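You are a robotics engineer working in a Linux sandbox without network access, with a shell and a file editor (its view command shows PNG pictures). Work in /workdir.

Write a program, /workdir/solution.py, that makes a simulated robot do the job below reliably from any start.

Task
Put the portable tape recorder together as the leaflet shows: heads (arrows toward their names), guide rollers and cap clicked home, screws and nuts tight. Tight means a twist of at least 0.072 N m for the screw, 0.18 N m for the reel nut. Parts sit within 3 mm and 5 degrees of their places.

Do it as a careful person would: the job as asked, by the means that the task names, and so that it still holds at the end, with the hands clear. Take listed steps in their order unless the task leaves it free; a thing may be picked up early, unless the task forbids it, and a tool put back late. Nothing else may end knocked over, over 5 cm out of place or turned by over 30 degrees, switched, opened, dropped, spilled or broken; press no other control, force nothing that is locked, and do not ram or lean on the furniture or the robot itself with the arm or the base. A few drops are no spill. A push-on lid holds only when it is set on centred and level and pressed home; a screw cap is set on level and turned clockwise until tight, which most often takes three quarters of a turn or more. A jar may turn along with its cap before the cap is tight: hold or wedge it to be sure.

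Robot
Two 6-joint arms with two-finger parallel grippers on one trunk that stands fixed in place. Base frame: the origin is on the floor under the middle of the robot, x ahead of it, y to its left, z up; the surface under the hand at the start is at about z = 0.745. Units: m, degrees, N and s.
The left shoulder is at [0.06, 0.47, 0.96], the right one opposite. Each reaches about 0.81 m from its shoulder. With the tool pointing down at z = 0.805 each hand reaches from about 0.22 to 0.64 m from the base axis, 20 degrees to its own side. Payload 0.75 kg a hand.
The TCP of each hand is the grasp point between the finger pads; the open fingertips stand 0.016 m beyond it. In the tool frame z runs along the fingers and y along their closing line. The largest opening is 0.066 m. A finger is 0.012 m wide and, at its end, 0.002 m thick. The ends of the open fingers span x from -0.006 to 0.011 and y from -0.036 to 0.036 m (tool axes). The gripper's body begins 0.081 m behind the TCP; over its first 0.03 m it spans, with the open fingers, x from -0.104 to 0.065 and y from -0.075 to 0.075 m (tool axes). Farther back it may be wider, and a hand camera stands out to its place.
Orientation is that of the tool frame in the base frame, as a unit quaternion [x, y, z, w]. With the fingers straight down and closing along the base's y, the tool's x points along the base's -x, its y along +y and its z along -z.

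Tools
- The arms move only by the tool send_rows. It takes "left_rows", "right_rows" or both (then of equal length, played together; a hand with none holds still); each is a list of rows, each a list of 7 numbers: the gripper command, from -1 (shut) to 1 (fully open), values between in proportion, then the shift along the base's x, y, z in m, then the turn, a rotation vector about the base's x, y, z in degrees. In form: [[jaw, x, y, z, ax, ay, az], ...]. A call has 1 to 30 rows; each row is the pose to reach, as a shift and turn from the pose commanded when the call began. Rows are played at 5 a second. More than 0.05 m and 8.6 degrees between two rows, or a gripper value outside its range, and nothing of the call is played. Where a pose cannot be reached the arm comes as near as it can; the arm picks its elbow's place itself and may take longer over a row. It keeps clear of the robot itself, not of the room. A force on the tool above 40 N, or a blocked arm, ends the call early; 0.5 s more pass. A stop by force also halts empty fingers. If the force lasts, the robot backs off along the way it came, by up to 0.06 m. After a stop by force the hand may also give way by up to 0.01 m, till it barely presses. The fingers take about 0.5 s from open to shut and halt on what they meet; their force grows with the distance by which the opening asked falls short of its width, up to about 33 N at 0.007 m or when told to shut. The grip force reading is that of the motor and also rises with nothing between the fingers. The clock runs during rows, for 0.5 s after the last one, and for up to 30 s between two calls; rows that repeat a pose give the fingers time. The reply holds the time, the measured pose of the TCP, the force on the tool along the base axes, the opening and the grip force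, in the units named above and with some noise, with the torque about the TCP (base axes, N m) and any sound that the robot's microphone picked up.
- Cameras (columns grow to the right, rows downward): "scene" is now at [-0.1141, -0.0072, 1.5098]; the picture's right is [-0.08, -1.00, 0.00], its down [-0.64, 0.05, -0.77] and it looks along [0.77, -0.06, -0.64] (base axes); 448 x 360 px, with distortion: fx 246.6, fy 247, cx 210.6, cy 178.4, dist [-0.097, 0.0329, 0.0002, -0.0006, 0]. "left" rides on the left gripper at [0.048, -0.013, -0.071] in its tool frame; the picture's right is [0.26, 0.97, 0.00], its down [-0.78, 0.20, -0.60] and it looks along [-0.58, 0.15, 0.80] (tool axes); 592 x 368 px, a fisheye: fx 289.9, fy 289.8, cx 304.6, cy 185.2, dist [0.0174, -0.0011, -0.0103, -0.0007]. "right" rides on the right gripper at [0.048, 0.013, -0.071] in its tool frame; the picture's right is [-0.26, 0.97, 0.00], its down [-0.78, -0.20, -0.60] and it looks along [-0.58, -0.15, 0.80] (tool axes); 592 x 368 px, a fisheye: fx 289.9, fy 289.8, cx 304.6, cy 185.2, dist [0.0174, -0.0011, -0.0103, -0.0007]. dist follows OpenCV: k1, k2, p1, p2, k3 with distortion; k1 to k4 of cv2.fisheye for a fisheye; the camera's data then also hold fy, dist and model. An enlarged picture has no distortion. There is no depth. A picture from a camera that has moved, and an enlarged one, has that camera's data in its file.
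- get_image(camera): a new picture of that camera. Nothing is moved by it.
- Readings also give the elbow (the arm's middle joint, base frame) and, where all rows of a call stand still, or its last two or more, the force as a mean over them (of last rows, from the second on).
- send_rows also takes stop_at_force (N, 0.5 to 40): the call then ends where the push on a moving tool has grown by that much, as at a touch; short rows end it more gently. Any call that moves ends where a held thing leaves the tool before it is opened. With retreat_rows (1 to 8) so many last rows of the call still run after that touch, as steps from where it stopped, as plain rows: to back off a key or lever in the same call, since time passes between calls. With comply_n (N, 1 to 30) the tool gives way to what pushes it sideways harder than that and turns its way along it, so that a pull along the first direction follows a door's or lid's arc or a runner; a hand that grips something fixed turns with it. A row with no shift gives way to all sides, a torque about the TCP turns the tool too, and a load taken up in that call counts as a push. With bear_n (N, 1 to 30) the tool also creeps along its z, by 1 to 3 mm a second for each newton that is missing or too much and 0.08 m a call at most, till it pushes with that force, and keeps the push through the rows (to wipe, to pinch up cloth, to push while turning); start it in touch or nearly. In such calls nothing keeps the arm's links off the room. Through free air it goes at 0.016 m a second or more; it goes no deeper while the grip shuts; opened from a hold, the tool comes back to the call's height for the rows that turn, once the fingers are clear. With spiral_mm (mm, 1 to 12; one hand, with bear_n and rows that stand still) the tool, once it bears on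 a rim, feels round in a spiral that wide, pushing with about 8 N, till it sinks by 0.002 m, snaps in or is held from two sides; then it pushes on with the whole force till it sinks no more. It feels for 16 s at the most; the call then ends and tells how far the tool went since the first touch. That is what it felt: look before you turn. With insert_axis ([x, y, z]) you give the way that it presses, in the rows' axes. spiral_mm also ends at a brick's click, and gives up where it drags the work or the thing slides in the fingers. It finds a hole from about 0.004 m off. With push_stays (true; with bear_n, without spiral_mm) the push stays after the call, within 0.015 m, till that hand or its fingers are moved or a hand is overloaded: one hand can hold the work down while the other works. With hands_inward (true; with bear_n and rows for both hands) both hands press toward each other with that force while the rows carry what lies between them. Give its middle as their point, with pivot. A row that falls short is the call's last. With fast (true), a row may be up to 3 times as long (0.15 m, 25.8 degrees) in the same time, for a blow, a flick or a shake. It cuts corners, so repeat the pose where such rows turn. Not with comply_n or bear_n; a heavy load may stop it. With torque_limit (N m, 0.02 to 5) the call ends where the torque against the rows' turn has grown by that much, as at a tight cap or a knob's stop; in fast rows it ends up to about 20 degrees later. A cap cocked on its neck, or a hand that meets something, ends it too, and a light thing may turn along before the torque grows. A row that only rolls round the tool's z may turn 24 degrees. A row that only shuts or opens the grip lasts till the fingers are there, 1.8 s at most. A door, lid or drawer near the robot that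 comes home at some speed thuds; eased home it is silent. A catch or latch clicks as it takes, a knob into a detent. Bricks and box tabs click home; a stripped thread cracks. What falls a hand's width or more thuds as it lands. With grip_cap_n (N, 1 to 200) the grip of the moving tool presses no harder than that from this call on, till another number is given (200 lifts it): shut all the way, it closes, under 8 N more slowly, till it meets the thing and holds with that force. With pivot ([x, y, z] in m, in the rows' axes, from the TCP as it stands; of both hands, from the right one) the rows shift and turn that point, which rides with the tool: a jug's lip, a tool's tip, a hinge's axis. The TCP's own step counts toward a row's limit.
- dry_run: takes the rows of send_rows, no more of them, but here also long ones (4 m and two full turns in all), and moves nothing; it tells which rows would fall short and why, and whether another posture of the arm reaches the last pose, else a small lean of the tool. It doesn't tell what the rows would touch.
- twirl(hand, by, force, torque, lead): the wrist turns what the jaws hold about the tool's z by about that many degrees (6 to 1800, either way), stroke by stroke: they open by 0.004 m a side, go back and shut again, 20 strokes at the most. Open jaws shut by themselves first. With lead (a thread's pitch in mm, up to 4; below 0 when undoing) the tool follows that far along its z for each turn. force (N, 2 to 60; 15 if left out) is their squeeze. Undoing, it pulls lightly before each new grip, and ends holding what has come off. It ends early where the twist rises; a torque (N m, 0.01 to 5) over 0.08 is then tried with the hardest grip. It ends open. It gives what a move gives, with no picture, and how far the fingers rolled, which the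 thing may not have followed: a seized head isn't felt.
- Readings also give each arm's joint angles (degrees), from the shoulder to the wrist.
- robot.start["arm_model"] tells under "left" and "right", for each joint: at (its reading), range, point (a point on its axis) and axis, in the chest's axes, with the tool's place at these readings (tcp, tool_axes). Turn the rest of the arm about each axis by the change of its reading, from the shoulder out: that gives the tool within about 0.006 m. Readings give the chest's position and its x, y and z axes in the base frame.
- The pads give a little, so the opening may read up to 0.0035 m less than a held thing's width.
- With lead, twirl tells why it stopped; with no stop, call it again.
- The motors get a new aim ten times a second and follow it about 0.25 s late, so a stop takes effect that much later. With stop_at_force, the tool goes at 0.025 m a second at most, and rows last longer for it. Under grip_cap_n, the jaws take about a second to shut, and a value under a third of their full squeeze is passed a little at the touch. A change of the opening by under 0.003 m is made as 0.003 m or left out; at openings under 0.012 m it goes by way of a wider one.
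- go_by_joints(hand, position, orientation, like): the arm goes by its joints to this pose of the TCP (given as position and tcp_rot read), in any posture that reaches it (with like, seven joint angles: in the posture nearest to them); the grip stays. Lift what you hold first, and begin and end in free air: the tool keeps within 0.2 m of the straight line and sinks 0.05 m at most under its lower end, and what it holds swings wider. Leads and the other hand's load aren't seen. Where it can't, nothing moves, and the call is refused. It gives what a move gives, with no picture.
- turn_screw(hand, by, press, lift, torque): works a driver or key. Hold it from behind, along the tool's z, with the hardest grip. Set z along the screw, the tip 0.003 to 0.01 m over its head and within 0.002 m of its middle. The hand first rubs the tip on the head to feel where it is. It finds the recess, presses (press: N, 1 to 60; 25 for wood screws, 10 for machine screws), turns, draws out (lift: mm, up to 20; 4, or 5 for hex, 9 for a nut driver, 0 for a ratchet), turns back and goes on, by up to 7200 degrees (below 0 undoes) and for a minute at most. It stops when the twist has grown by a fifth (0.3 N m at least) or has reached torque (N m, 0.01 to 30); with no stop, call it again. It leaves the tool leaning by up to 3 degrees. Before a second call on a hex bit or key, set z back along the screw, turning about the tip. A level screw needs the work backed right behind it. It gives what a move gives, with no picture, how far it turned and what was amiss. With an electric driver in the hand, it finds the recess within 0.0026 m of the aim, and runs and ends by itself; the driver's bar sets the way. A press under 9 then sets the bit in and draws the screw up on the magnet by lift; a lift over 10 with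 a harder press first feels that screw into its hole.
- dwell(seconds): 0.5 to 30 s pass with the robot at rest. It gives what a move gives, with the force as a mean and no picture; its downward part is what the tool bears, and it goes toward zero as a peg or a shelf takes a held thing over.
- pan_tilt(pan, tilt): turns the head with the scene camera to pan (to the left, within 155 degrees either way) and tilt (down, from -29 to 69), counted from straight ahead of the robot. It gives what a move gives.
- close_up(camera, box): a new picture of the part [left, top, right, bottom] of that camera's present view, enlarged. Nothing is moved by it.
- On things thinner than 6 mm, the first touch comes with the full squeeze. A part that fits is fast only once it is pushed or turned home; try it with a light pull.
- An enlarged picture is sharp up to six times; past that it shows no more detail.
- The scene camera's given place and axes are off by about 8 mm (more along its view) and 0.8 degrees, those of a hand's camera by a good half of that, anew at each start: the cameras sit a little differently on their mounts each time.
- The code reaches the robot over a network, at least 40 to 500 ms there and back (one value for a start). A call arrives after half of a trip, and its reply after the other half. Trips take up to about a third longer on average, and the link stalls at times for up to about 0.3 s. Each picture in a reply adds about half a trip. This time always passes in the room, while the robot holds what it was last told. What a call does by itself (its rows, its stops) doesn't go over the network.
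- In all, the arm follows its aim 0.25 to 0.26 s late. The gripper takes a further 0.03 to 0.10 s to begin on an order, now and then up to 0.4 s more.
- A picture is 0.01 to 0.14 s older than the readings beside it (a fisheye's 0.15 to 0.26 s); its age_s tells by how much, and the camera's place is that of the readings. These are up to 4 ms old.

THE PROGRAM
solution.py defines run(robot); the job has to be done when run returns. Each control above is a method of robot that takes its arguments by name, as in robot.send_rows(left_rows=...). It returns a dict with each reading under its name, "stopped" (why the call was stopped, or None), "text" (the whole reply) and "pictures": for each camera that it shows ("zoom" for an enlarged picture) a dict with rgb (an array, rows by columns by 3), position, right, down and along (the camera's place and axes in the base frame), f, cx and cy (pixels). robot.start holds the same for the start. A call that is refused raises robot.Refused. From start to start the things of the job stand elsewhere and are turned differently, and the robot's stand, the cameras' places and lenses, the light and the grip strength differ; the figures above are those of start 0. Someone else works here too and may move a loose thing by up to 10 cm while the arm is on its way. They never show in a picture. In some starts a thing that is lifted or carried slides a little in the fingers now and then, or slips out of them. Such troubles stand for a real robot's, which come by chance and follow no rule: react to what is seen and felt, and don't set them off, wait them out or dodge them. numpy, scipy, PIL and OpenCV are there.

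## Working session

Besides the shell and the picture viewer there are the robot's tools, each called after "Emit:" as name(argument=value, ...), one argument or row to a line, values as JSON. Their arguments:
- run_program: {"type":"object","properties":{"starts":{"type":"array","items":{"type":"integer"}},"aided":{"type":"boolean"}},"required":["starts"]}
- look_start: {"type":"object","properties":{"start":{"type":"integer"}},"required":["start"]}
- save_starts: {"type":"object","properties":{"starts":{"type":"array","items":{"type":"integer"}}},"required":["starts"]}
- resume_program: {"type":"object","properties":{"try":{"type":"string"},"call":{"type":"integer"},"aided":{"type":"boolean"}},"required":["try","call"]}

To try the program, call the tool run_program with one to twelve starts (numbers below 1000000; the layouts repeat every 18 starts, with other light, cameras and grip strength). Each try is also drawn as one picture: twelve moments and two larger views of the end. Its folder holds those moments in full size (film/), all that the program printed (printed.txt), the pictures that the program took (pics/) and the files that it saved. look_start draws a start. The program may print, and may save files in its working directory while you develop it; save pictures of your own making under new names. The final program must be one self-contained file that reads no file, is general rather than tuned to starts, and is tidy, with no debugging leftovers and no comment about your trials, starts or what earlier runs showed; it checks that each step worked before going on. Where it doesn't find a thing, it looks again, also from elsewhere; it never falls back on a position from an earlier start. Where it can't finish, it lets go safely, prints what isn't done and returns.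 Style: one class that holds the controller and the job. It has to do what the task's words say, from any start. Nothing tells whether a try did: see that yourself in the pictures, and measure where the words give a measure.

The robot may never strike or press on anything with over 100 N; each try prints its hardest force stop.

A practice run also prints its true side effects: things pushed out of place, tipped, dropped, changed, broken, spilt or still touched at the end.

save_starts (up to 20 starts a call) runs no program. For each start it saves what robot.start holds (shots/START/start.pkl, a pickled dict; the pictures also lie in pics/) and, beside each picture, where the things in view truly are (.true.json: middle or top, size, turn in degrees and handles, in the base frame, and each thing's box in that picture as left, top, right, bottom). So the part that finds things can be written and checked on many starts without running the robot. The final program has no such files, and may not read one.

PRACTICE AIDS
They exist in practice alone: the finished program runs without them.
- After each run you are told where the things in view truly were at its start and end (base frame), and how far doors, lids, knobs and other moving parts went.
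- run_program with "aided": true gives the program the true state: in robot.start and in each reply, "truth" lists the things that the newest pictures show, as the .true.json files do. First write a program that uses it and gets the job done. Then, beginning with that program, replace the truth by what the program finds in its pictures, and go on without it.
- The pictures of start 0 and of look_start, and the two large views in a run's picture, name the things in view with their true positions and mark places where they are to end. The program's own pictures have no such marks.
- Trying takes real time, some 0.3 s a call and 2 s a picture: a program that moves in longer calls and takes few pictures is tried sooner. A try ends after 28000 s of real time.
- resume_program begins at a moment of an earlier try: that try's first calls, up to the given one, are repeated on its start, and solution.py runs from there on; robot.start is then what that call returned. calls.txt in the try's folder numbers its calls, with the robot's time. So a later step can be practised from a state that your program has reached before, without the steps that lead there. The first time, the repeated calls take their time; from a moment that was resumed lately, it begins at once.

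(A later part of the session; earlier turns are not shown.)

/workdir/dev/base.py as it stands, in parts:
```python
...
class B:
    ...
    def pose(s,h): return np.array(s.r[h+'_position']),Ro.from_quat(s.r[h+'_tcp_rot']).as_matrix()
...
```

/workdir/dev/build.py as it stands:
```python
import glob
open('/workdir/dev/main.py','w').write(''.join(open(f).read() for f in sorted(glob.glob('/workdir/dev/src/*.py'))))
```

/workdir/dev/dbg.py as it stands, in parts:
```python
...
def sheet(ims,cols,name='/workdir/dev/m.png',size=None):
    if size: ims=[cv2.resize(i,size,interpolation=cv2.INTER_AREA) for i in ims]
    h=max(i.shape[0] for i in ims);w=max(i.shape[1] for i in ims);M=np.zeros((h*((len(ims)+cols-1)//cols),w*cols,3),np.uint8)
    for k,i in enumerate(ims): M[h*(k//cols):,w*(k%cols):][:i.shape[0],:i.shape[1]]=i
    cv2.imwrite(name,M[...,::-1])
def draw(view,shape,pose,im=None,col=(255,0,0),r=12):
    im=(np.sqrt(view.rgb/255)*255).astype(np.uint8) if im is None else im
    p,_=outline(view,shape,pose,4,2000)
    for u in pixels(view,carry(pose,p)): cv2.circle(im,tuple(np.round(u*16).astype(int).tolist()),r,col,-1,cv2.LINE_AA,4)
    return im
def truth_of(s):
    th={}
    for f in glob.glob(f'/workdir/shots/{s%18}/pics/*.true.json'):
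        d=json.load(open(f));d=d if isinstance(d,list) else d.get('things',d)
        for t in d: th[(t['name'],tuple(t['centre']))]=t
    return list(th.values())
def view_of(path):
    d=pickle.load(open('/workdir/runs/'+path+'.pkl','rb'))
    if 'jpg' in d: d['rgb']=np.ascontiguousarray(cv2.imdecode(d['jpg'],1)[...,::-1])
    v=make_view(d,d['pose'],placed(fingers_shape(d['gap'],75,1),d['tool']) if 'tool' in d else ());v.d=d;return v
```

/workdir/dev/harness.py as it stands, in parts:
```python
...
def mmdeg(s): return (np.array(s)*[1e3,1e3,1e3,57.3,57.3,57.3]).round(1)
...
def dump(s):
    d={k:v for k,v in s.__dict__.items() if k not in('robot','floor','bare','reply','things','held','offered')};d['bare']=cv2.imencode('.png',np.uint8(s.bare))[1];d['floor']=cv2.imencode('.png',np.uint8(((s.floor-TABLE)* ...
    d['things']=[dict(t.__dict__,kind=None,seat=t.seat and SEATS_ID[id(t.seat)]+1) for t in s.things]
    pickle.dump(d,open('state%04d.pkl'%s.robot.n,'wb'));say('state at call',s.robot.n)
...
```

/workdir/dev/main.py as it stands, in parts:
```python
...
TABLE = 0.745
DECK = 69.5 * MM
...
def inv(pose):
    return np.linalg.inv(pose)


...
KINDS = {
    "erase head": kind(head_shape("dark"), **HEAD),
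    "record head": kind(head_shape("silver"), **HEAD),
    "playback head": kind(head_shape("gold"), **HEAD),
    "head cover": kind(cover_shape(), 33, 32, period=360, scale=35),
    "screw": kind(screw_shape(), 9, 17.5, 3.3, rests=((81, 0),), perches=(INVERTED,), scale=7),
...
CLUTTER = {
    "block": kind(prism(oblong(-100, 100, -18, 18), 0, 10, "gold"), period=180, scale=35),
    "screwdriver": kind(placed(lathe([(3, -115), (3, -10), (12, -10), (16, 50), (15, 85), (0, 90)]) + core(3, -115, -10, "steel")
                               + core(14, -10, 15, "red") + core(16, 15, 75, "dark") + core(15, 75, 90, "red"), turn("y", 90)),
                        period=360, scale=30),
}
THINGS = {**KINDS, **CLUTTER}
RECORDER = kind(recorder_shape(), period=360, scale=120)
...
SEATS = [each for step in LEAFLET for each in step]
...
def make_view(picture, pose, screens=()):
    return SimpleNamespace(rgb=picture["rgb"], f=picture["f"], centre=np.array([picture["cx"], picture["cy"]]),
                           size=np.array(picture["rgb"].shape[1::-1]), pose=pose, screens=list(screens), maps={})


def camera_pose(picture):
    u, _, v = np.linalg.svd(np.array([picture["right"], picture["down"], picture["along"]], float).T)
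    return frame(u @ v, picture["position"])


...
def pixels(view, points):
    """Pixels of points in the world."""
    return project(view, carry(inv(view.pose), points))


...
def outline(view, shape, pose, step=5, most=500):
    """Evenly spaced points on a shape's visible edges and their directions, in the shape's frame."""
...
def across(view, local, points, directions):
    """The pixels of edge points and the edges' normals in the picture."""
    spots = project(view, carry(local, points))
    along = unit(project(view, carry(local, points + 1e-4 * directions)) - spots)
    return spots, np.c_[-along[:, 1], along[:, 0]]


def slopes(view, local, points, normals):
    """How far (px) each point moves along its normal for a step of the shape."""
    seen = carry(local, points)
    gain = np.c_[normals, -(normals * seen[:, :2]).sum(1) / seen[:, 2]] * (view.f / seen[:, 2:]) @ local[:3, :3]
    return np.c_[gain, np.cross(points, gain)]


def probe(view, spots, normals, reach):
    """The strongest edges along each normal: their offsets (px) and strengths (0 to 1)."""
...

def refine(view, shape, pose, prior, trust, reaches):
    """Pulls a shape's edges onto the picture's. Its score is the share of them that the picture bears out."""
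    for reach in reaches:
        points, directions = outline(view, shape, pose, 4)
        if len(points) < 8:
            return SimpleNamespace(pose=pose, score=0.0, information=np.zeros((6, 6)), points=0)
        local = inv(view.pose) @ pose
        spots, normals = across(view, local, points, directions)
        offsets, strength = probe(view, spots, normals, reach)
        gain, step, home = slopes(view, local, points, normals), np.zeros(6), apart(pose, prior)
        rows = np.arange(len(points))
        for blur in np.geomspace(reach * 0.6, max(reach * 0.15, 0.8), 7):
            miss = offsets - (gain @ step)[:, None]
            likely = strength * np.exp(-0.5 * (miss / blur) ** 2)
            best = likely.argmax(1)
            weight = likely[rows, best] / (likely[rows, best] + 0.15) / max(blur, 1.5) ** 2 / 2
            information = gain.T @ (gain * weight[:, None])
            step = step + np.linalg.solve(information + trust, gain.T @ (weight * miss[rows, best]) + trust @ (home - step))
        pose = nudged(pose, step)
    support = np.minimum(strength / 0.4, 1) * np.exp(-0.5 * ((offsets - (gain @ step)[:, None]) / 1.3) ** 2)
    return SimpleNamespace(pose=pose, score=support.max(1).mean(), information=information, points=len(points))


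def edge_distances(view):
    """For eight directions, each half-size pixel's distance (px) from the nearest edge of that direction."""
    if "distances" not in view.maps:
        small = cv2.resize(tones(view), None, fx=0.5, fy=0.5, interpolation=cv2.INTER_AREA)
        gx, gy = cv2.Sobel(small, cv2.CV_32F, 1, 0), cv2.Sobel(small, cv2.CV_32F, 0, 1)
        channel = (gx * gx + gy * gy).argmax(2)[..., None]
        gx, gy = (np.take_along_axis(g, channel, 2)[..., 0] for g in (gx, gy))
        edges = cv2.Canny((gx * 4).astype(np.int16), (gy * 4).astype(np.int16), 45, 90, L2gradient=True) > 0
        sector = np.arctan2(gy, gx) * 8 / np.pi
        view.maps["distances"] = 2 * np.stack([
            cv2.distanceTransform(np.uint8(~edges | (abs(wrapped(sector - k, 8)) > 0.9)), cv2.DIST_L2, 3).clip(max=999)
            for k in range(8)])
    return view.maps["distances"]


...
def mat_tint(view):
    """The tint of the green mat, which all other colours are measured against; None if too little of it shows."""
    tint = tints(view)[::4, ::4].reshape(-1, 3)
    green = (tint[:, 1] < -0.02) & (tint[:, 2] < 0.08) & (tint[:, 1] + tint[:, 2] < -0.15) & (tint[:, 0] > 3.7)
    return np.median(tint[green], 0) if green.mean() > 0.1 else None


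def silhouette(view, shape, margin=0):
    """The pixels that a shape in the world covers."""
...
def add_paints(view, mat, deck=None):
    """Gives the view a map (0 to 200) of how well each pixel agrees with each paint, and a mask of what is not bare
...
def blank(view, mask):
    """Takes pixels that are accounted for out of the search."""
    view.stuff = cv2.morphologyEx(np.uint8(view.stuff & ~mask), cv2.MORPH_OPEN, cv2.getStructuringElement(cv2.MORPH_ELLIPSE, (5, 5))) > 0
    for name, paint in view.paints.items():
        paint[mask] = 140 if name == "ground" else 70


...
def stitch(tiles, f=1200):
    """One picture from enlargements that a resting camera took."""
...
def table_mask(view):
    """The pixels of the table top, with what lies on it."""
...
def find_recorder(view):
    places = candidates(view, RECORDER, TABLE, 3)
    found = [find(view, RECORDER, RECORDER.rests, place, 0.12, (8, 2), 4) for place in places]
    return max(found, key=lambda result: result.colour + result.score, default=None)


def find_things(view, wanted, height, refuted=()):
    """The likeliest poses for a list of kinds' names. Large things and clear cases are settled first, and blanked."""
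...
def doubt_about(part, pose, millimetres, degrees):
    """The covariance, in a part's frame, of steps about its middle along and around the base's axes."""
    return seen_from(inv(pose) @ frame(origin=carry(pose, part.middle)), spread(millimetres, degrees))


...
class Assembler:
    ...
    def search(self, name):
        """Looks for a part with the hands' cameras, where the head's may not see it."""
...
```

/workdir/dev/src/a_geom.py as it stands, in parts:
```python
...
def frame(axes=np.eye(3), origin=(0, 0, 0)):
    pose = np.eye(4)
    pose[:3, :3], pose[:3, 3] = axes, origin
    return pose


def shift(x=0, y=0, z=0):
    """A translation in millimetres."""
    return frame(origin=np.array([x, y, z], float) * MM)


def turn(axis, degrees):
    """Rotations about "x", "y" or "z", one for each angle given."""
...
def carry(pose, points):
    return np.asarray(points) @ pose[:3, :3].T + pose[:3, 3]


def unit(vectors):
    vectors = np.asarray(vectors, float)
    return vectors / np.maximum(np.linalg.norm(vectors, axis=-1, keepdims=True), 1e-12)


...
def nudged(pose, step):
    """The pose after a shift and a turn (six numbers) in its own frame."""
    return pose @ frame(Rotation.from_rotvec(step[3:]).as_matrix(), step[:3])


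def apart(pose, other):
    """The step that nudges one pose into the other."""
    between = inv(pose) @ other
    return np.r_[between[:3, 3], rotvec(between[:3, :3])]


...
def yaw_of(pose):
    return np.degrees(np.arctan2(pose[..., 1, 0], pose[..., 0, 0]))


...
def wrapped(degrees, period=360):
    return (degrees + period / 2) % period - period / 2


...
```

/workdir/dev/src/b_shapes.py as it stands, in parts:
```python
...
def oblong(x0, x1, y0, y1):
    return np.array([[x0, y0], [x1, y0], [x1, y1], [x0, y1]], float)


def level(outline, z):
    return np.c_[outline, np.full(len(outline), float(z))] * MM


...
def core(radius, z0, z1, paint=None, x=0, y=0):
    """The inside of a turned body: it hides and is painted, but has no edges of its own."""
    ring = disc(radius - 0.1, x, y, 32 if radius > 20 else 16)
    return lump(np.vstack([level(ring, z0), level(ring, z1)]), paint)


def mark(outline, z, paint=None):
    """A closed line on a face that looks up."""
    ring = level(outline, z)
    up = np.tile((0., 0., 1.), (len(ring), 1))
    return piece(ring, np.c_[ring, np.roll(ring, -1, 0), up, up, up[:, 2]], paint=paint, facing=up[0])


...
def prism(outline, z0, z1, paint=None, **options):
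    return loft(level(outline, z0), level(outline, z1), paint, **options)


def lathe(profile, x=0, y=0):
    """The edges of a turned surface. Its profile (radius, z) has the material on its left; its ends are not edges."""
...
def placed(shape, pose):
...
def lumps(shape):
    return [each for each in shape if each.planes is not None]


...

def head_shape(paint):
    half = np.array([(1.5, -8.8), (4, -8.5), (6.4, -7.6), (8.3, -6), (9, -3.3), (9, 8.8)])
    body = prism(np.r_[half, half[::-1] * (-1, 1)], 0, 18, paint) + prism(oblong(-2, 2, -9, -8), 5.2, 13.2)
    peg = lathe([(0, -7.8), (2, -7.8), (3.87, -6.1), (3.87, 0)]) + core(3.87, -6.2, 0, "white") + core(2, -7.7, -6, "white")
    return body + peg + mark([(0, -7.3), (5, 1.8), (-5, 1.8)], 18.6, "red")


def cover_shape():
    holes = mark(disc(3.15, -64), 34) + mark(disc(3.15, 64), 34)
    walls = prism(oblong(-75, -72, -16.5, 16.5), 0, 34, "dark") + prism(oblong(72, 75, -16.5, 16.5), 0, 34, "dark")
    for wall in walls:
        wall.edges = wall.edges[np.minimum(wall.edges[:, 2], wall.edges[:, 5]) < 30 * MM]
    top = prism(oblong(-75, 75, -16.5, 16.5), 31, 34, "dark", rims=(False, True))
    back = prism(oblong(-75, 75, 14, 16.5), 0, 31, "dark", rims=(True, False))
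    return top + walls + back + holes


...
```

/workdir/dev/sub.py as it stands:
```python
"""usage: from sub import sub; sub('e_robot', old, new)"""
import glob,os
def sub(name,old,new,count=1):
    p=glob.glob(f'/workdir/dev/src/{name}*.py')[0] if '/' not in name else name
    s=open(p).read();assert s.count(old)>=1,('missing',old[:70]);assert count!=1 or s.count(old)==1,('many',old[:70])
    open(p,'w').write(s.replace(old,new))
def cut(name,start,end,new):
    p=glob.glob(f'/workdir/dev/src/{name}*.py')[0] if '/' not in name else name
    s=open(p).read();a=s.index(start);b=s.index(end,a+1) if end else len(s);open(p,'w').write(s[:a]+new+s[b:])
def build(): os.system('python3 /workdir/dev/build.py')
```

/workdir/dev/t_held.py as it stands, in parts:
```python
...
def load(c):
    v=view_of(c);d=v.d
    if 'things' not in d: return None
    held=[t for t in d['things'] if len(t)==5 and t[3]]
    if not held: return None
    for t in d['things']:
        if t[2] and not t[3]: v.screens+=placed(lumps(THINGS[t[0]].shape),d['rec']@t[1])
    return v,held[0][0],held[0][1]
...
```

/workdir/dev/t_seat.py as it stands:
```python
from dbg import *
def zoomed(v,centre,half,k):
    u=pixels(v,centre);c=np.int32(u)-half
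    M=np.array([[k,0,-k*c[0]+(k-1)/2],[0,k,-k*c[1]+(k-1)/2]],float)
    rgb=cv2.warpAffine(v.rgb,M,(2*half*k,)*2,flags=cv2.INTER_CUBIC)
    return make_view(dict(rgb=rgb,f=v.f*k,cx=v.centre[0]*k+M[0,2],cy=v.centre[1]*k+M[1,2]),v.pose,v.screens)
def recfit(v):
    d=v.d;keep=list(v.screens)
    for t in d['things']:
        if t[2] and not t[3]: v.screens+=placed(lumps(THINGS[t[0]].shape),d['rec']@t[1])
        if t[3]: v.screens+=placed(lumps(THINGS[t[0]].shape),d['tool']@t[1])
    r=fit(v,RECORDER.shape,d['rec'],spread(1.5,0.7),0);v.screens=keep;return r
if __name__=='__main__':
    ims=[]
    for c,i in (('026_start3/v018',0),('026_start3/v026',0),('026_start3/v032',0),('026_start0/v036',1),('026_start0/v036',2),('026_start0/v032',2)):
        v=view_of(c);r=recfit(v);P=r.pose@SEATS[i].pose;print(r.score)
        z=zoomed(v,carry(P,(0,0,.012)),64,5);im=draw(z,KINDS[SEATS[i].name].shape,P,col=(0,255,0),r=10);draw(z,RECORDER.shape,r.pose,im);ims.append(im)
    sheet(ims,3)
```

View /workdir/dev/m.png

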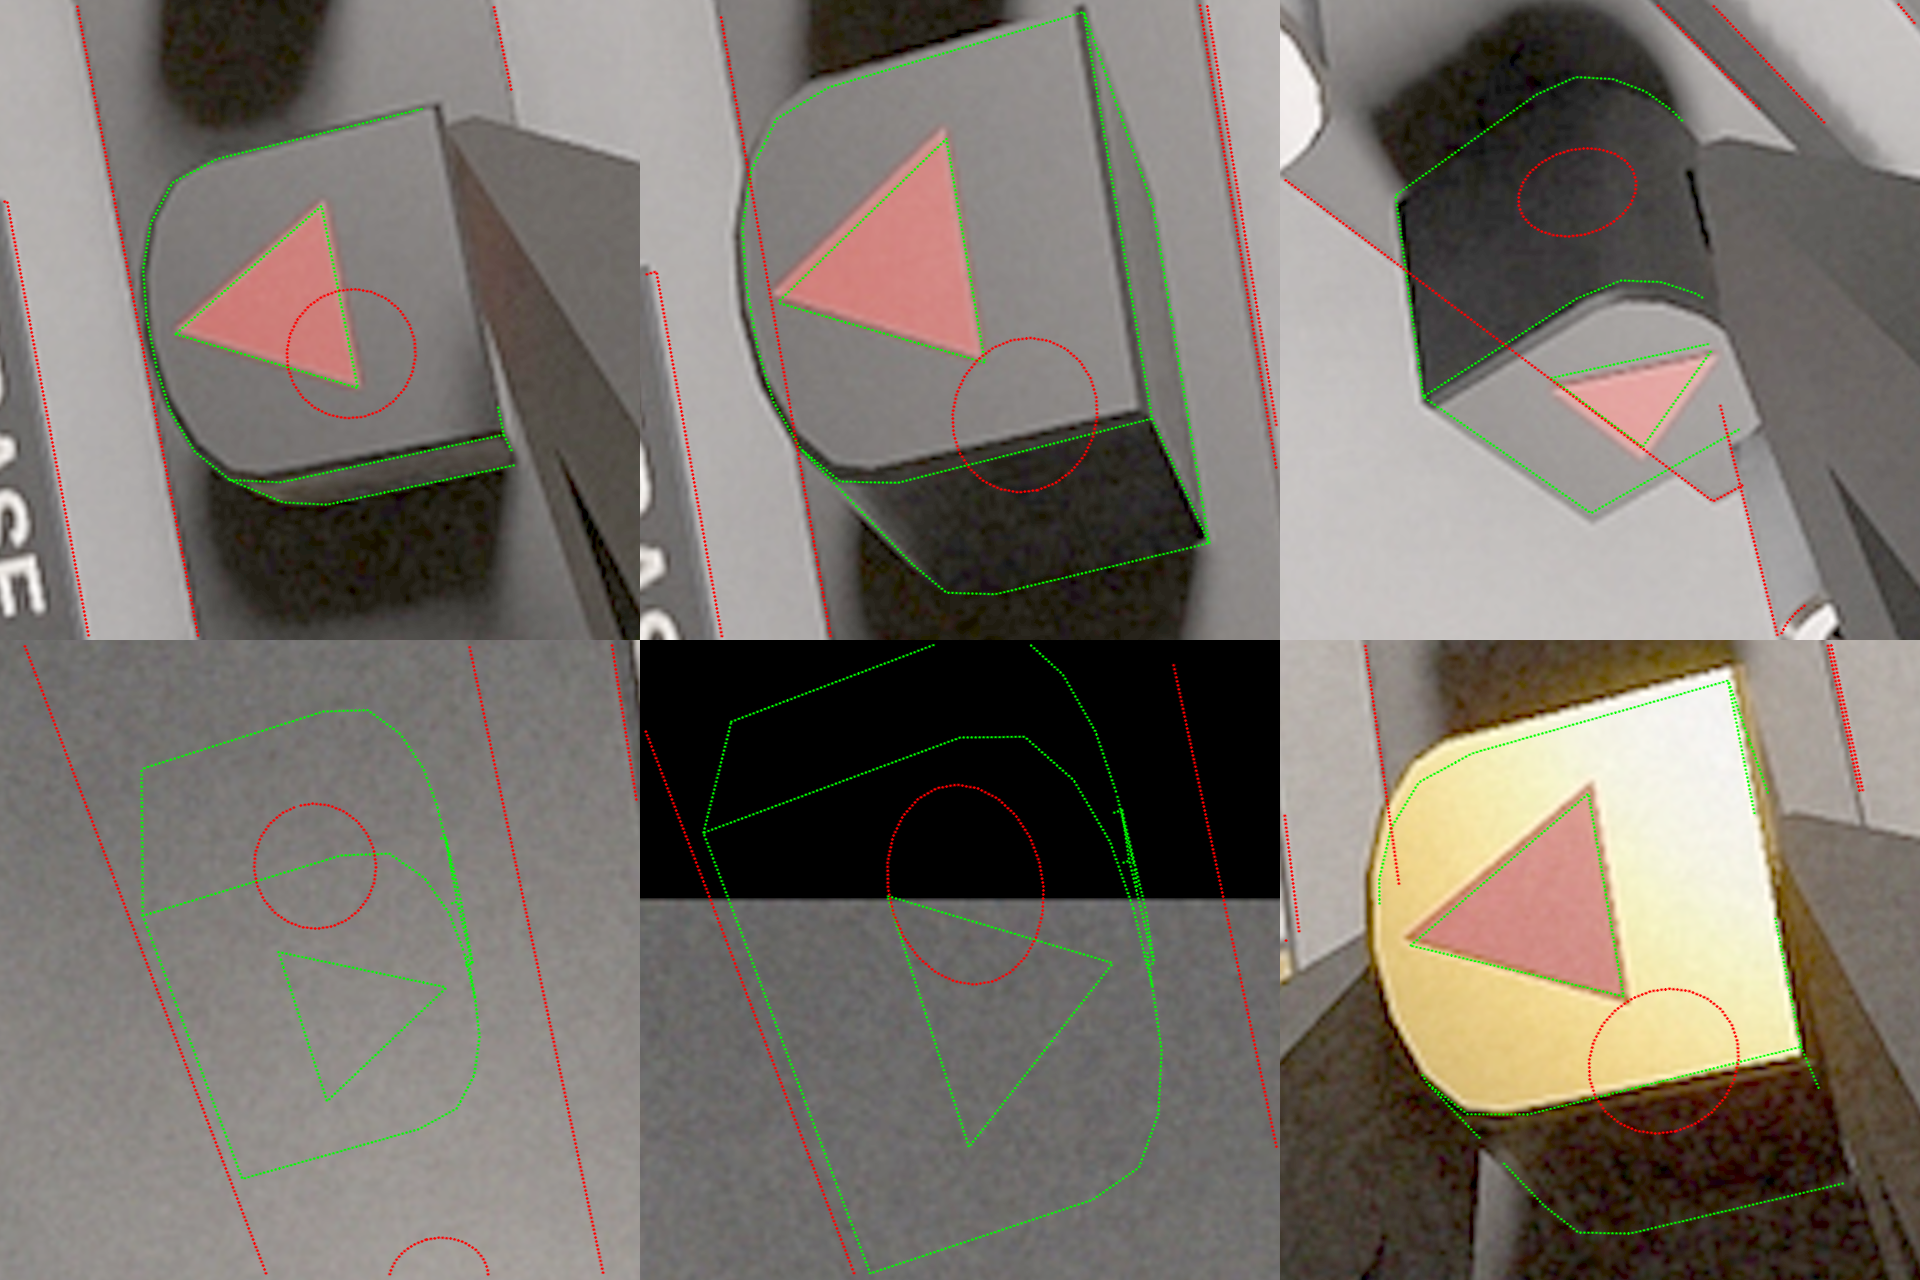

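```bash
cd /workdir/dev; cat > t_seat2.py <<'E'
from t_seat import *
from scipy.optimize import least_squares
def tri(run,idx,vs):
    views=[]
    for n in vs:
        v=view_of(f'{run}/v{n:03d}');r=recfit(v)
        if r.score<.72: continue
        v.pose=inv(r.pose@SEATS[idx].pose)@v.pose;v.n=n
        # red triangle by colour
        u=pixels(v,np.array([0,-.002,.019]));c=np.int32(u);h=45
        if (c<h).any() or (c>v.size-h).any(): continue
        z=zoomed(v,np.array([0,-.002,.019]),h,4);L=np.log(z.rgb.astype(np.float32)+6);red=L[...,0]-L[...,1]
        m=np.uint8(red>(np.percentile(red,97)+np.median(red))/2);n_,lab,st,_=cv2.connectedComponentsWithStats(m);k=lab[4*h,4*h]
        if k==0: continue
        pts=cv2.findNonZero(np.uint8(lab==k));area,T=cv2.minEnclosingTriangle(np.float32(pts));T=T[:,0]
        if st[k,4]/area<.88: continue
        # refine sides on edges
        P=pixels(z,level(np.array([(0,-7.3),(5,1.8),(-5,1.8)]),19));T=T[[np.linalg.norm(T-p,axis=1).argmin() for p in P]]
        T=(T-z.centre)/4+v.centre;lines=[]
        for a,b in zip(T,np.roll(T,-1,0)):
            sp=np.linspace(a,b,14)[2:-2];nn=np.tile(unit((b-a)[::-1]*(1,-1)),(len(sp),1));o,s=probe(v,sp,nn,3);q=sp+nn*o[:,:1];d=np.linalg.svd(q-q.mean(0))[2][1];lines.append(np.r_[d,-d@q.mean(0)])
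        C=np.array([np.cross(lines[i-1],lines[i]) for i in range(3)]);v.T=C[:,:2]/C[:,2:];views.append(v)
    f=lambda x:np.concatenate([(pixels(v,x.reshape(3,3)*MM)-v.T).ravel() for v in views])
    r=least_squares(f,np.array([0,-7.3,19,5,1.8,19,-5,1.8,19.]),loss='soft_l1');X=r.x.reshape(3,3)
    print(run,idx,[v.n for v in views],'rms',np.sqrt((r.fun**2).mean()).round(2),'\n',X,'sides',np.linalg.norm(X-np.roll(X,1,0),axis=1))
    return views,X
if __name__=='__main__':
    tri('026_start3',0,[18,24,25,26,27,28,29,30,32,33,34,36])
    tri('026_start0',0,range(16,34));tri('026_start0',1,range(25,34))
    tri('026_start14',0,range(21,36));tri('026_start2',0,range(16,30))
E
python3 t_seat2.py
```

```text
026_start3 0 [18, 24, 25, 26, 27, 28, 29, 30, 32, 33, 34, 36] rms 1.57 
 [[-0.04 -7.27 19.36]
 [ 5.21  1.98 19.49]
 [-5.13  2.04 19.29]] sides [10.61 10.64 10.34]
026_start0 0 [16, 22, 23, 24, 25, 26, 29, 30, 31, 33] rms 0.5 
 [[ 0.55 -7.09 19.72]
 [ 5.75  2.03 19.73]
 [-4.67  2.01 19.55]] sides [10.49 10.51 10.42]
026_start0 1 [25, 26, 29, 30, 31, 32, 33] rms 0.64 
 [[ 0.92 -6.79 19.94]
 [ 6.24  2.32 19.37]
 [-4.12  2.55 19.76]] sides [10.62 10.57 10.37]
026_start14 0 [21, 27, 28, 29, 30, 31, 32] rms 0.42 
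 [[-0.97 -6.84 20.15]
 [ 4.14  2.64 20.35]
 [-6.3   2.53 19.7 ]] sides [10.79 10.78 10.46]
026_start2 0 [16, 17, 23, 24, 25, 26] rms 1.99 
 [[ 1.4  -6.9  20.58]
 [ 7.05  2.63 21.35]
 [-3.85  2.36 20.65]] sides [10.64 11.11 10.93]
```

```bash
cd /workdir/dev; cat > t_ly.py <<'E'
from t_seat import *
import re
def lying_cases():
    for log in sorted(glob.glob('/workdir/runs/026_*/log.txt')):
        run=log.split('/')[-2];v=None;name=None
        for l in open(log):
            m=re.search(r'look \w+ -> (v\d+)',l)
            if m: v=m[1]
            m=re.search(r'TAKE (.*) (left|right)',l)
            if m: name=m[1]
            if '  second ' in l: yield run+'/'+v,name
def nearest(v,name):
    tip=carry(v.d['tool'],(0,0,.03));return min([t for t in v.d['things'] if t[0]==name and not t[2]],key=lambda t:np.linalg.norm(t[1][:3,3]-tip))[1]
if __name__=='__main__':
    ims=[]
    for c,name in [x for x in lying_cases() if x[1].endswith('head')][::2][:12]:
        v=view_of(c);P=nearest(v,name);part=KINDS[name];r=fit(v,part.shape,P,doubt_about(part,P,(1,1,.8),(.7,.7,2)),0);print(c,name,r.score,mmdeg(apart(P,r.pose)))
        z=zoomed(v,carry(r.pose,part.middle),120,2);ims.append(draw(z,part.shape,r.pose,col=(0,255,0),r=9))
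    sheet(ims,4)
E
python3 t_ly.py
```

```text
Traceback (most recent call last):
  File "/workdir/dev/t_ly.py", line 17, in <module>
    v=view_of(c);P=nearest(v,name);part=KINDS[name];r=fit(v,part.shape,P,doubt_about(part,P,(1,1,.8),(.7,.7,2)),0);print(c,name,r.score,mmdeg(apart(P,r.pose)))
                                                                                                                                        ^^^^^
NameError: name 'mmdeg' is not defined
```

```bash
cd /workdir/dev; echo "def mmdeg(s): return (np.array(s)*[1e3,1e3,1e3,57.3,57.3,57.3]).round(1)" >> dbg.py; python3 t_ly.py
```

```text
026_start0/v009 erase head 0.8051416451884641 [ 0.8 -0.1  0.2  0.9  1.   0.3]
026_start0/v018 record head 0.6727249628949906 [ 0.5 -0.  -0.1 -0.2 -0.6  0.2]
026_start0/v028 playback head 0.8938678427543579 [-0.2 -0.  -0.4 -0.3  0.5 -0.1]
026_start14/v014 erase head 0.64586673157629 [-2.   0.2 -0.9 -0.1 -1.4  0.2]
026_start14/v023 record head 0.7322574086945943 [-0.3  0.5 -0.9  1.2 -0.   0.1]
026_start14/v035 playback head 0.6755414020229162 [-0.6  0.1  0.2  0.5  0.3 -0.3]
026_start2/v012 erase head 0.7095518366900884 [0.3 0.3 0.2 0.1 0.4 0.4]
026_start2/v022 record head 0.7556888411828477 [ 0.6 -0.6  0.2 -2.4 -0.5  0.8]
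026_start3/v011 erase head 0.7751809108112373 [ 0.3 -0.2 -0.   0.6  0.6 -0.2]
026_start3/v020 record head 0.6881041680205615 [0.5 0.1 0.1 0.1 0.8 0.1]
026_start5/v010 erase head 0.694562080334123 [ 0.  -0.2 -0.5 -0.2 -1.   0.2]
026_start5/v016 erase head 0.8635136939605041 [ 0.3  0.4  0.1 -0.1  0.2  0.2]
```

View /workdir/dev/m.png

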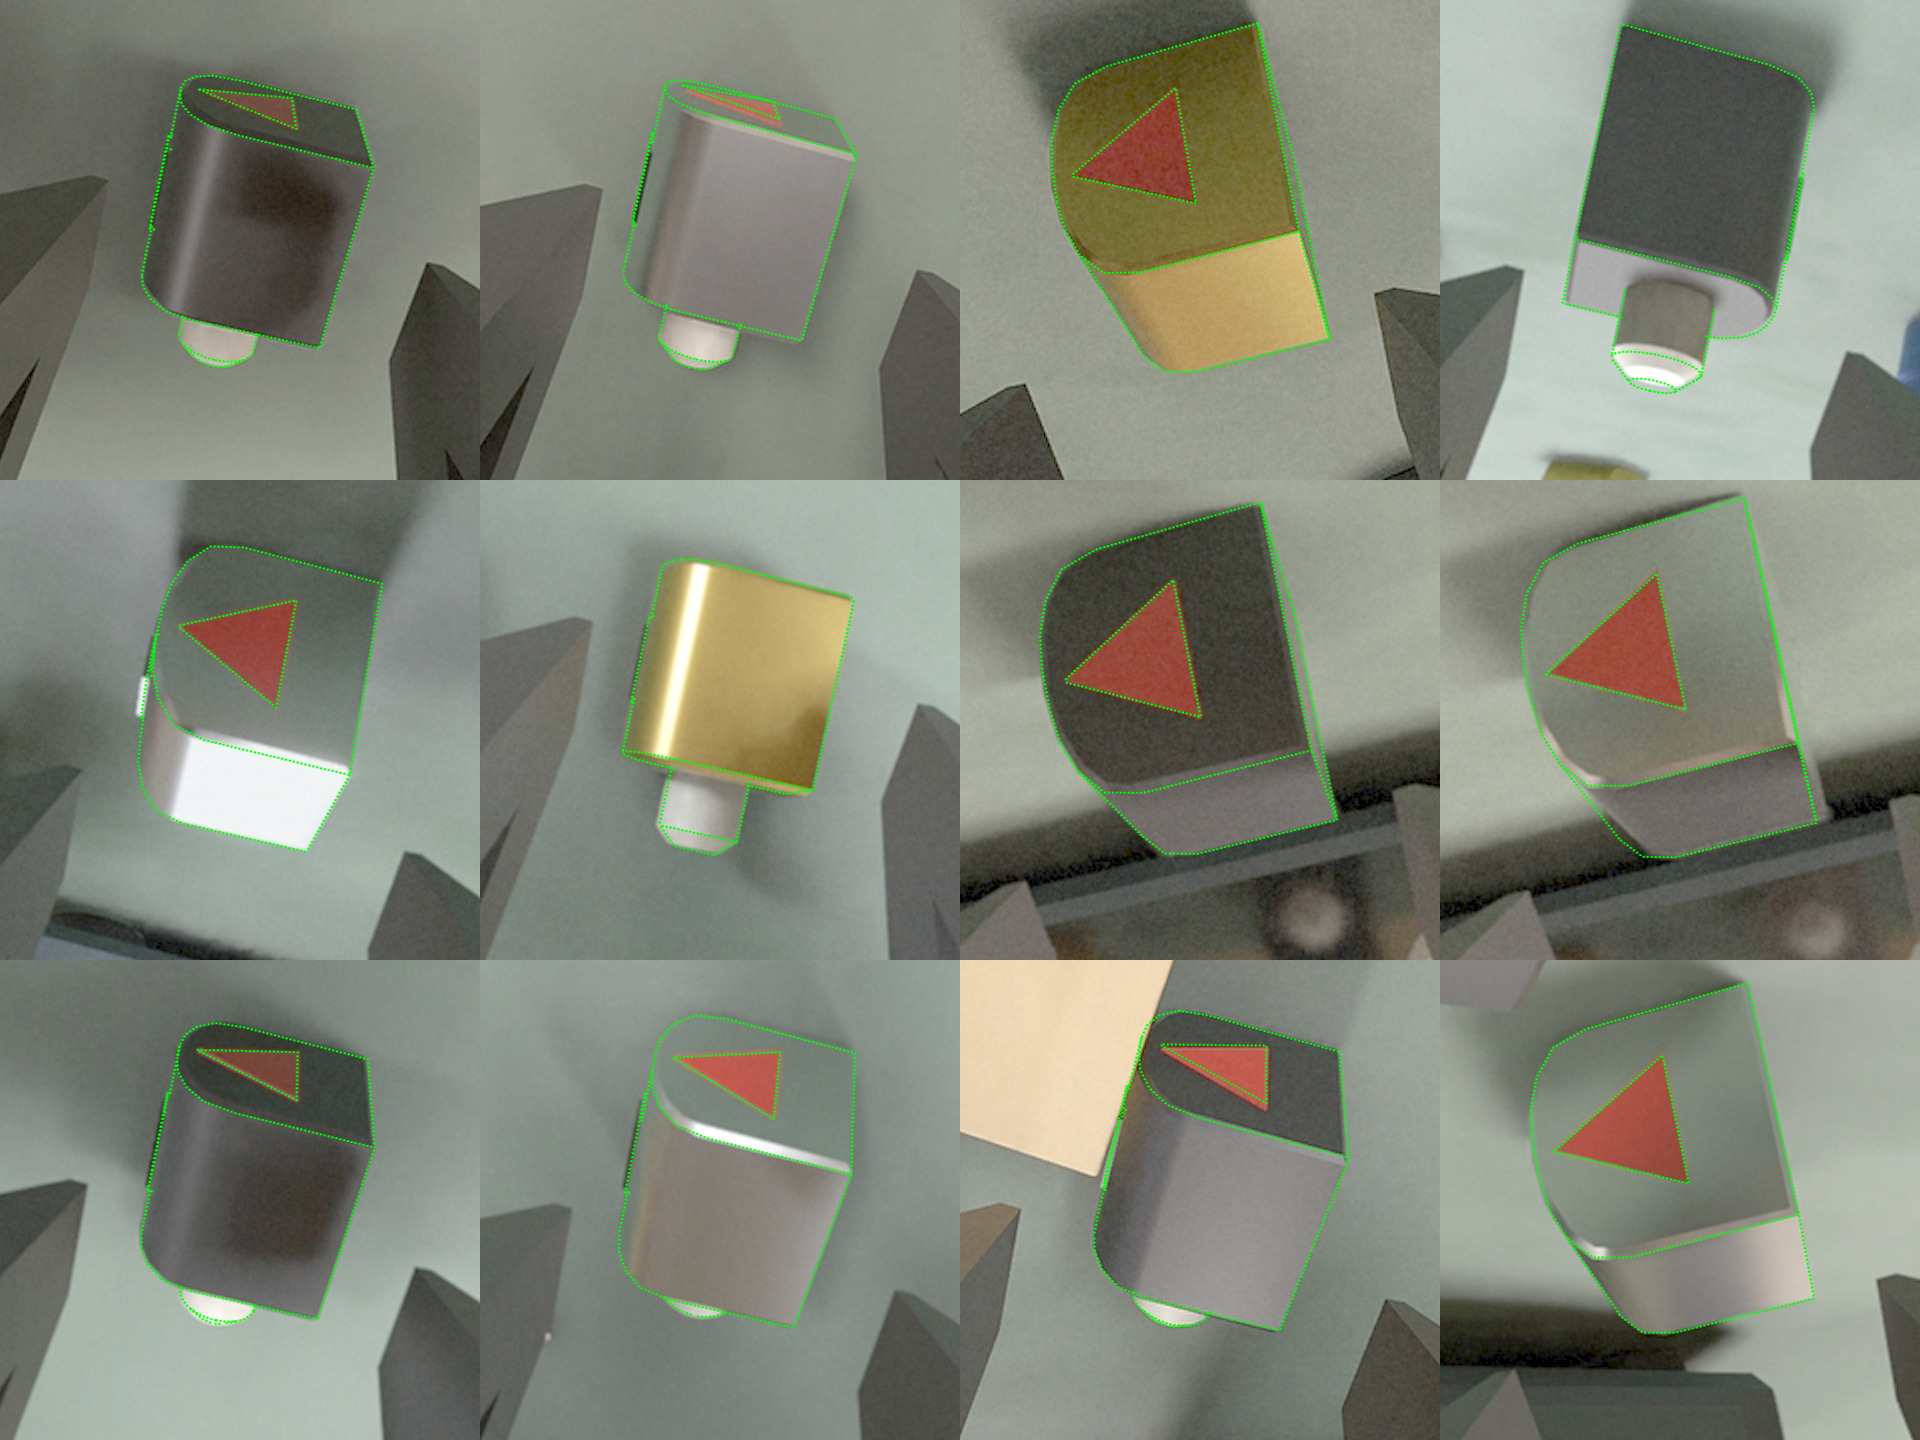

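```bash
cd /workdir/dev; cp -r src /tmp/src_026; cat t_surv.py; python3 - <<'E'
from sub import *
cut('b_shapes','def head_shape','def cover_shape','''def head_shape(paint):
    half = np.array([(1.5, -8.8), (4, -8.5), (6.4, -7.6), (8.3, -6), (9, -3.3), (9, 8.8)])
    plan = np.r_[half, half[::-1] * (-1, 1)]
    body = prism(plan, 0.5, 18.4, paint) + mark(0.94 * plan, 19) + prism(oblong(-2, 2, -9.2, -8), 5.5, 13.5)
    peg = lathe([(0, -7.8), (2, -7.8), (4, -5.9), (3.8, 0)]) + core(3.87, -6.2, 0, "white") + core(2, -7.7, -6, "white")
    return body + peg + mark([(0, -7.1), (5.2, 2), (-5.2, 2)], 19.2, "red")


''')
cut('c_vision','def refine','def edge_distances','''def rivals(spots, normals):
    """For each edge point, the nearest point of a parallel edge on either side: its index, its offset (px) along the
    normal, and whether its own normal runs the same way (1) or not (-1)."""
    along, alike = normals[:, ::-1] * (1, -1), normals @ normals.T
    ahead, aside = (axis @ spots.T - (axis * spots).sum(1)[:, None] for axis in (normals, along))
    abreast = (abs(aside) < 2.1) & (abs(alike) > 0.9) & ~np.eye(len(spots), dtype=bool)
    gaps = np.stack([np.where(abreast & (side * ahead > 0), ahead, side * 1e3) for side in (-1, 1)])
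    index = abs(gaps).argmin(2)
    return index, np.take_along_axis(gaps, index[..., None], 2)[..., 0], np.sign(alike[np.arange(len(spots)), index])


def refine(view, shape, pose, prior, trust, reaches):
    """Pulls a shape's edges onto the picture's, each of which counts only for the nearest of them. The score is the share
    that the picture bears out; either edge of a bevel will do for both."""
    for reach in reaches:
        points, directions = outline(view, shape, pose, 4)
        if len(points) < 8:
            return SimpleNamespace(pose=pose, score=0.0, information=np.zeros((6, 6)), points=0)
        local = inv(view.pose) @ pose
        spots, normals = across(view, local, points, directions)
        offsets, strength = probe(view, spots, normals, reach)
        gain, step, home = slopes(view, local, points, normals), np.zeros(6), apart(pose, prior)
        rows, (rival, gap, sense) = np.arange(len(points)), rivals(spots, normals)

        def claims():
            moves = gain @ step
            miss = offsets - moves[:, None]
            return miss, strength * (abs(miss) <= abs(offsets - (gap + sense * moves[rival])[..., None])).all(0)

        for blur in np.geomspace(reach * 0.6, max(reach * 0.15, 0.8), 7):
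            miss, own = claims()
            likely = own * np.exp(-0.5 * (miss / blur) ** 2)
            best = likely.argmax(1)
            weight = likely[rows, best] / (likely[rows, best] + 0.15) / max(blur, 1.5) ** 2 / 2
            information = gain.T @ (gain * weight[:, None])
            step = step + np.linalg.solve(information + trust, gain.T @ (weight * miss[rows, best]) + trust @ (home - step))
        pose = nudged(pose, step)
    miss, own = claims()
    support = (np.minimum(own / 0.4, 1) * np.exp(-0.5 * (miss / 1.3) ** 2)).max(1)
    bevel = (np.linalg.norm(np.cross(points[rival] - points, directions), axis=2) < 1.5 * MM) & (abs(gap) < 9)
    score = np.maximum(support, (support[rival] * bevel).max(0)).mean()
    return SimpleNamespace(pose=pose, score=score, information=information, points=len(points))


''')
build()
E
python3 t_held.py
```

```text
from dbg import *
import resource
ims=[]
for s in map(int,sys.argv[1:]):
    L=pickle.load(open(f'runs/009_start{s}/log.pkl','rb'));pic=stitch([l['pic'] for l in L if l['tag']=='tile']);t0=time.time();del L
    v=make_view(pic,camera_pose(pic));add_paints(v,mat_tint(v));table=table_mask(v);blank(v,~table);r=find_recorder(v);T=truth_of(s)
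    t=[t for t in T if 'tape' in t['name']][0];R=frame(origin=[*t['centre'][:2],TABLE+DECK])@turn('z',t['yaw'])@shift(0,5.5)
    print(s,'rec',round(r.colour,2),round(r.score,2),apart(R,r.pose)*[1e3,1e3,1e3,57,57,57],round(time.time()-t0,1))
    v.pose=R@inv(r.pose)@v.pose;im=draw(v,RECORDER.shape,R);blank(v,silhouette(v,placed(lumps(RECORDER.shape),R),3))
    found=find_things(v,[x.name for x in LEAFLET]+list(CLUTTER),TABLE)
    out=[]
    for n,f in found:
        k={**KINDS,**CLUTTER}[n];c=carry(f.pose,k.middle);e=min([np.linalg.norm(c[:2]-t['centre'][:2])*1e3 for t in T if t['name']==n],default=-1)
        out.append(f"{n[:2]+n[-3:]}:{f.merit:.2f}/{e:.0f}");draw(v,k.shape,f.pose,im);cv2.putText(im,n[:6],tuple(np.int32(pixels(v,c)+(15,-15)).tolist()),0,.6,(255,255,0),2)
    im[v.stuff&table]=im[v.stuff&table]//2+np.uint8((0,0,120))
    print('  ',len(found),' '.join(out),round(time.time()-t0,1),resource.getrusage(0).ru_maxrss//1000);cv2.imwrite(f'/tmp/s{s}.png',im[...,::-1])
erase head
   026_start0 010 0.86 [-1.   0.   0.7] [ 0.  -1.   0.3]
   026_start0 013 0.93 [-0.1  0.2  0.5] [-0.1  0.1  1. ]
   026_start14 012 0.63 [-2.7  0.6  1.4] [  1.1 -14.8   0. ]
   026_start14 015 0.68 [-1.1  0.1  1.8] [ 0.2 -2.9  0.3]
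   026_start14 018 0.84 [ 0.3  0.  -0.3] [0.5 0.7 0.5]
   026_start2 010 0.83 [-0.7 -0.1  0.7] [-2.   0.6  0.6]
   026_start2 013 0.88 [-1.9  0.1 -1. ] [ 1.3  0.4 -0.4]
   026_start3 012 0.82 [-1.1  0.1  0.2] [0.  1.2 0.5]
   026_start3 015 0.91 [-0.4  0.1  0.2] [-0.6  0.8  0.4]
   026_start5 014 0.58 [ 0.1 -0.1  0.4] [ 0.1  0.5 -0.5]
   026_start5 017 0.90 [-0.5  0.1 -0.3] [-0.   1.   1.2]
record head
   026_start0 019 0.79 [-1.5 -0.1  1.1] [-0.   1.6 -0.5]
   026_start0 022 0.94 [-0.3  0.1  0.5] [0.2 0.2 0.7]
   026_start14 024 0.90 [-0.3  0.2  0.5] [-0.6  0.5 -0. ]
   026_start14 027 0.75 [-0.4  0.  -0.1] [ 0.5  0.8 -0.1]
   026_start2 020 0.69 [-0.  -0.   0.4] [1.1 2.6 0.2]
   026_start2 023 0.87 [ 0.5  0.2 -0.3] [0.7 1.3 1.2]
   026_start3 021 0.87 [-0.7  0.1  0.4] [ 0.1 -0.6 -0.1]
   026_start3 024 0.90 [ 1.7  0.1 -0.6] [-1.5  0.8  1. ]
playback head
   026_start0 029 0.84 [-1.2  0.2  0.2] [-0.1  0.   0.4]
   026_start14 036 0.77 [-0.3  0.  -0.2] [ 0.   2.  -0.3]
   026_start2 029 0.78 [-0.9 -0.1  0.1] [ 0.2 -0.6  0.3]
head cover
   026_start0 036 0.90 [-0.8 -0.  -1.4] [0.4 0.9 0.5]
   026_start19 010 0.92 [ 0.2  0.  -0.3] [1.4 0.6 1.1]
   026_start24 015 0.95 [-0.3  0.1 -0.1] [-0.3  0.8 -0.1]
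   026_start29 010 0.93 [1.3 0.1 0.1] [ 0.4 -1.1  0.1]
screw
   026_start19 015 0.67 [0.5 0.  0.4] [ 0.5  2.5 -0.5]
   026_start19 020 0.60 [-1.8 -0.6  2.2] [ 0.5 -6.4  2.6]
   026_start19 023 0.63 [ 0.2 -0.1  0.4] [ 0.4  1.6 -0.3]
   026_start24 020 0.69 [-0.4 -0.1  0.9] [ 0.   0.1 -0. ]
   026_start24 025 0.66 [-1.2 -0.2  0.1] [-0.7  0.7 -1.9]
   026_start29 015 0.71 [-1.9 -0.3 -0. ] [ 1.7 -1.1 -1.6]
   026_start29 020 0.81 [ 3.1 -0.2  2.6] [ 0.5  3.3 -0.3]
capstan sleeve
   026_start43 010 0.80 [ 0.2 -0.3 -0.2] [-0.4 -0.1 -0.4]
   026_start48 010 0.92 [ 0.1 -0.2 -0.7] [-0.3  0.3 -0.2]
pinch roller
   026_start43 015 0.82 [-1.4 -0.2  0.3] [ 0.  -0.4 -0.1]
   026_start48 015 0.84 [ 0.1 -0.   0.1] [-0.1  0.3 -0.1]
roller cap
   026_start43 020 0.84 [ 0.  -0.2  0.1] [-0.4  0.2  0. ]
   026_start48 020 0.91 [ 0.1 -0.1 -0.1] [-0.   0.5 -0.1]
guide roller
   026_start43 027 0.90 [-0.1  0.1  0.4] [0.2 0.3 0.2]
   026_start48 026 0.77 [-0.4  0.2  0.6] [ 0.2 -0.1  0.3]
   026_start48 033 0.93 [-0.3  0.   0.5] [ 0.3  0.1 -0. ]
reel table
   026_start62 010 0.95 [-0.7 -0.1  0.2] [-0.2 -0.1 -0. ]
empty reel
   026_start62 015 0.87 [-0.5  0.1  0.1] [0.5 0.  0.4]
reel nut
   026_start62 020 0.81 [ 0.4 -0.  -0.2] [ 0.1  0.3 -0.1]
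```

```bash
cd /workdir/dev; nproc; cat > mkviews.py <<'E'
"""store head views with true camera pose + truth for offline tests"""
from dbg import *
import os
os.makedirs('/tmp/hv',exist_ok=True)
def put(tag,v,s):
    add_paints(v,mat_tint(v));table=table_mask(v);blank(v,~table);r=find_recorder(v);T=truth_of(s)
    t=[t for t in T if 'tape' in t['name']][0];R=frame(origin=[*t['centre'][:2],TABLE+DECK])@turn('z',t['yaw'])@shift(0,5.5)
    print(tag,round(r.colour,2),round(r.score,2),mmdeg(apart(R,r.pose)),flush=True)
    pickle.dump(dict(rgb=v.rgb,f=v.f,cx=v.centre[0],cy=v.centre[1],pose=R@inv(r.pose)@v.pose,R=R,s=s),open(f'/tmp/hv/{tag}.pkl','wb'))
k,n=map(int,sys.argv[1:])
jobs=[('a',s) for s in range(18)]+[('b',s) for s in (0,2,3,5,14,19,24,29,43,48,62,67)]
for a,s in jobs[k::n]:
    if a=='a':
        L=pickle.load(open(f'/workdir/runs/009_start{s}/log.pkl','rb'));pic=stitch([l['pic'] for l in L if l['tag']=='tile']);del L;v=make_view(pic,camera_pose(pic))
    else: v=view_of(f'026_start{s}/v001')
    put(f'{a}{s:02d}',v,s)
E
cat > t_surv.py <<'E'
from dbg import *
def head_view(tag):
    d=pickle.load(open(f'/tmp/hv/{tag}.pkl','rb'));v=make_view(d,d['pose']);add_paints(v,mat_tint(v));v.table=table_mask(v);blank(v,~v.table)
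    blank(v,silhouette(v,placed(lumps(RECORDER.shape),d['R']),3));v.R=d['R'];v.s=d['s'];return v
TAGS=sorted(f[8:-4] for f in glob.glob('/tmp/hv/[ab]*.pkl'))
if __name__=='__main__':
  k,n=map(int,sys.argv[1:3])
  for tag in (sys.argv[3:] or TAGS)[k::n]:
    v=head_view(tag);T=truth_of(v.s);t0=time.process_time();found=find_things(v,[x.name for x in SEATS]+list(CLUTTER),TABLE);out=[]
    for n,f in found:
        k=THINGS[n];c=carry(f.pose,k.middle);t=min([t for t in T if t['name']==n],key=lambda t:np.linalg.norm(c[:2]-t['centre'][:2]),default=None)
        e=np.linalg.norm(c[:2]-t['centre'][:2])*1e3 if t else 0
        if e>7 and n in KINDS and (sum(x['name']==n for x in T)==sum(x.name==n for x in SEATS)) or f.merit<1.12: out.append(f'{n}:{f.merit:.2f}/{e:.0f}')
        if n=='head cover' and t and abs(wrapped(yaw_of(f.pose)-t['yaw']))>20: out.append('COVER REVERSED')
    print(tag,len(found),'%.0fs'%(time.process_time()-t0),*out,flush=True)
    pickle.dump(dict(found=[(n,f.pose,f.merit) for n,f in found]),open(f'/tmp/hv/r_{tag}.pkl','wb'))
E
export OMP_NUM_THREADS=1 OPENBLAS_NUM_THREADS=1; for k in 0 1 2 3; do python3 mkviews.py $k 4 > /tmp/mk$k.txt 2>&1 & done; wait; cat /tmp/mk?.txt | sort
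```

```text
2
                  ~~~~^^^^^^^^^^^^^^^^^^^^^^^^^^^^^^^^^^^^^^^^^^^^
                  ~~~~^^^^^^^^^^^^^^^^^^^^^^^^^^^^^^^^^^^^^^^^^^^^
                  ~~~~^^^^^^^^^^^^^^^^^^^^^^^^^^^^^^^^^^^^^^^^^^^^
                  ~~~~^^^^^^^^^^^^^^^^^^^^^^^^^^^^^^^^^^^^^^^^^^^^
    L=pickle.load(open(f'/workdir/runs/009_start{s}/log.pkl','rb'));pic=stitch([l['pic'] for l in L if l['tag']=='tile']);del L;v=make_view(pic,camera_pose(pic))
    L=pickle.load(open(f'/workdir/runs/009_start{s}/log.pkl','rb'));pic=stitch([l['pic'] for l in L if l['tag']=='tile']);del L;v=make_view(pic,camera_pose(pic))
    L=pickle.load(open(f'/workdir/runs/009_start{s}/log.pkl','rb'));pic=stitch([l['pic'] for l in L if l['tag']=='tile']);del L;v=make_view(pic,camera_pose(pic))
    L=pickle.load(open(f'/workdir/runs/009_start{s}/log.pkl','rb'));pic=stitch([l['pic'] for l in L if l['tag']=='tile']);del L;v=make_view(pic,camera_pose(pic))
  File "/workdir/dev/mkviews.py", line 14, in <module>
  File "/workdir/dev/mkviews.py", line 14, in <module>
  File "/workdir/dev/mkviews.py", line 14, in <module>
  File "/workdir/dev/mkviews.py", line 14, in <module>
FileNotFoundError: [Errno 2] No such file or directory: '/workdir/runs/009_start10/log.pkl'
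FileNotFoundError: [Errno 2] No such file or directory: '/workdir/runs/009_start11/log.pkl'
FileNotFoundError: [Errno 2] No such file or directory: '/workdir/runs/009_start12/log.pkl'
FileNotFoundError: [Errno 2] No such file or directory: '/workdir/runs/009_start13/log.pkl'
Traceback (most recent call last):
Traceback (most recent call last):
Traceback (most recent call last):
Traceback (most recent call last):
a00 0.75 0.85 [ 6.2  7.7 21.8  0.8 -0.6 -0.5]
a01 0.76 0.81 [-13.3  -4.6 -32.2  -1.1   1.    0.7]
a02 0.75 0.78 [ 2.2 -1.3 -2.4 -0.2 -0.   0.8]
a03 0.75 0.87 [ 8.  -3.2 -2.2 -0.5  0.1 -0.9]
a04 0.81 0.8 [ 8.8  5.9  1.6 -0.5 -0.6  0.2]
a05 0.76 0.82 [-5.9 -6.  -2.1  0.   0.2  0.3]
a06 0.7 0.83 [-17.2   4.8  -2.6   0.1   0.7   0.4]
a07 0.77 0.88 [ 16.3 -11.5  -1.5  -0.4   0.2  -0.6]
a08 0.74 0.84 [-2.   4.7 -2.9  0.2  0.2  1. ]
a09 0.72 0.86 [  2.3 -11.9  -0.7  -0.4  -0.4   1. ]
```

```bash
cd /workdir/dev; export OMP_NUM_THREADS=1 OPENBLAS_NUM_THREADS=1; for k in 0 1 2 3; do python3 t_surv.py $k 4 > /tmp/sv$k.txt 2>&1 & done; wait; cat /tmp/sv?.txt | sort
```

```text
a00 19 23s
a01 19 16s erase head:1.14/7
a02 19 24s head cover:1.08/1
a03 19 26s
a04 19 21s
a05 19 21s head cover:1.10/0
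a06 19 24s head cover:1.07/1 screwdriver:1.05/0 record head:1.26/246 erase head:0.90/249
a07 19 23s
a08 19 21s
a09 19 23s record head:1.28/271 erase head:0.95/276
```

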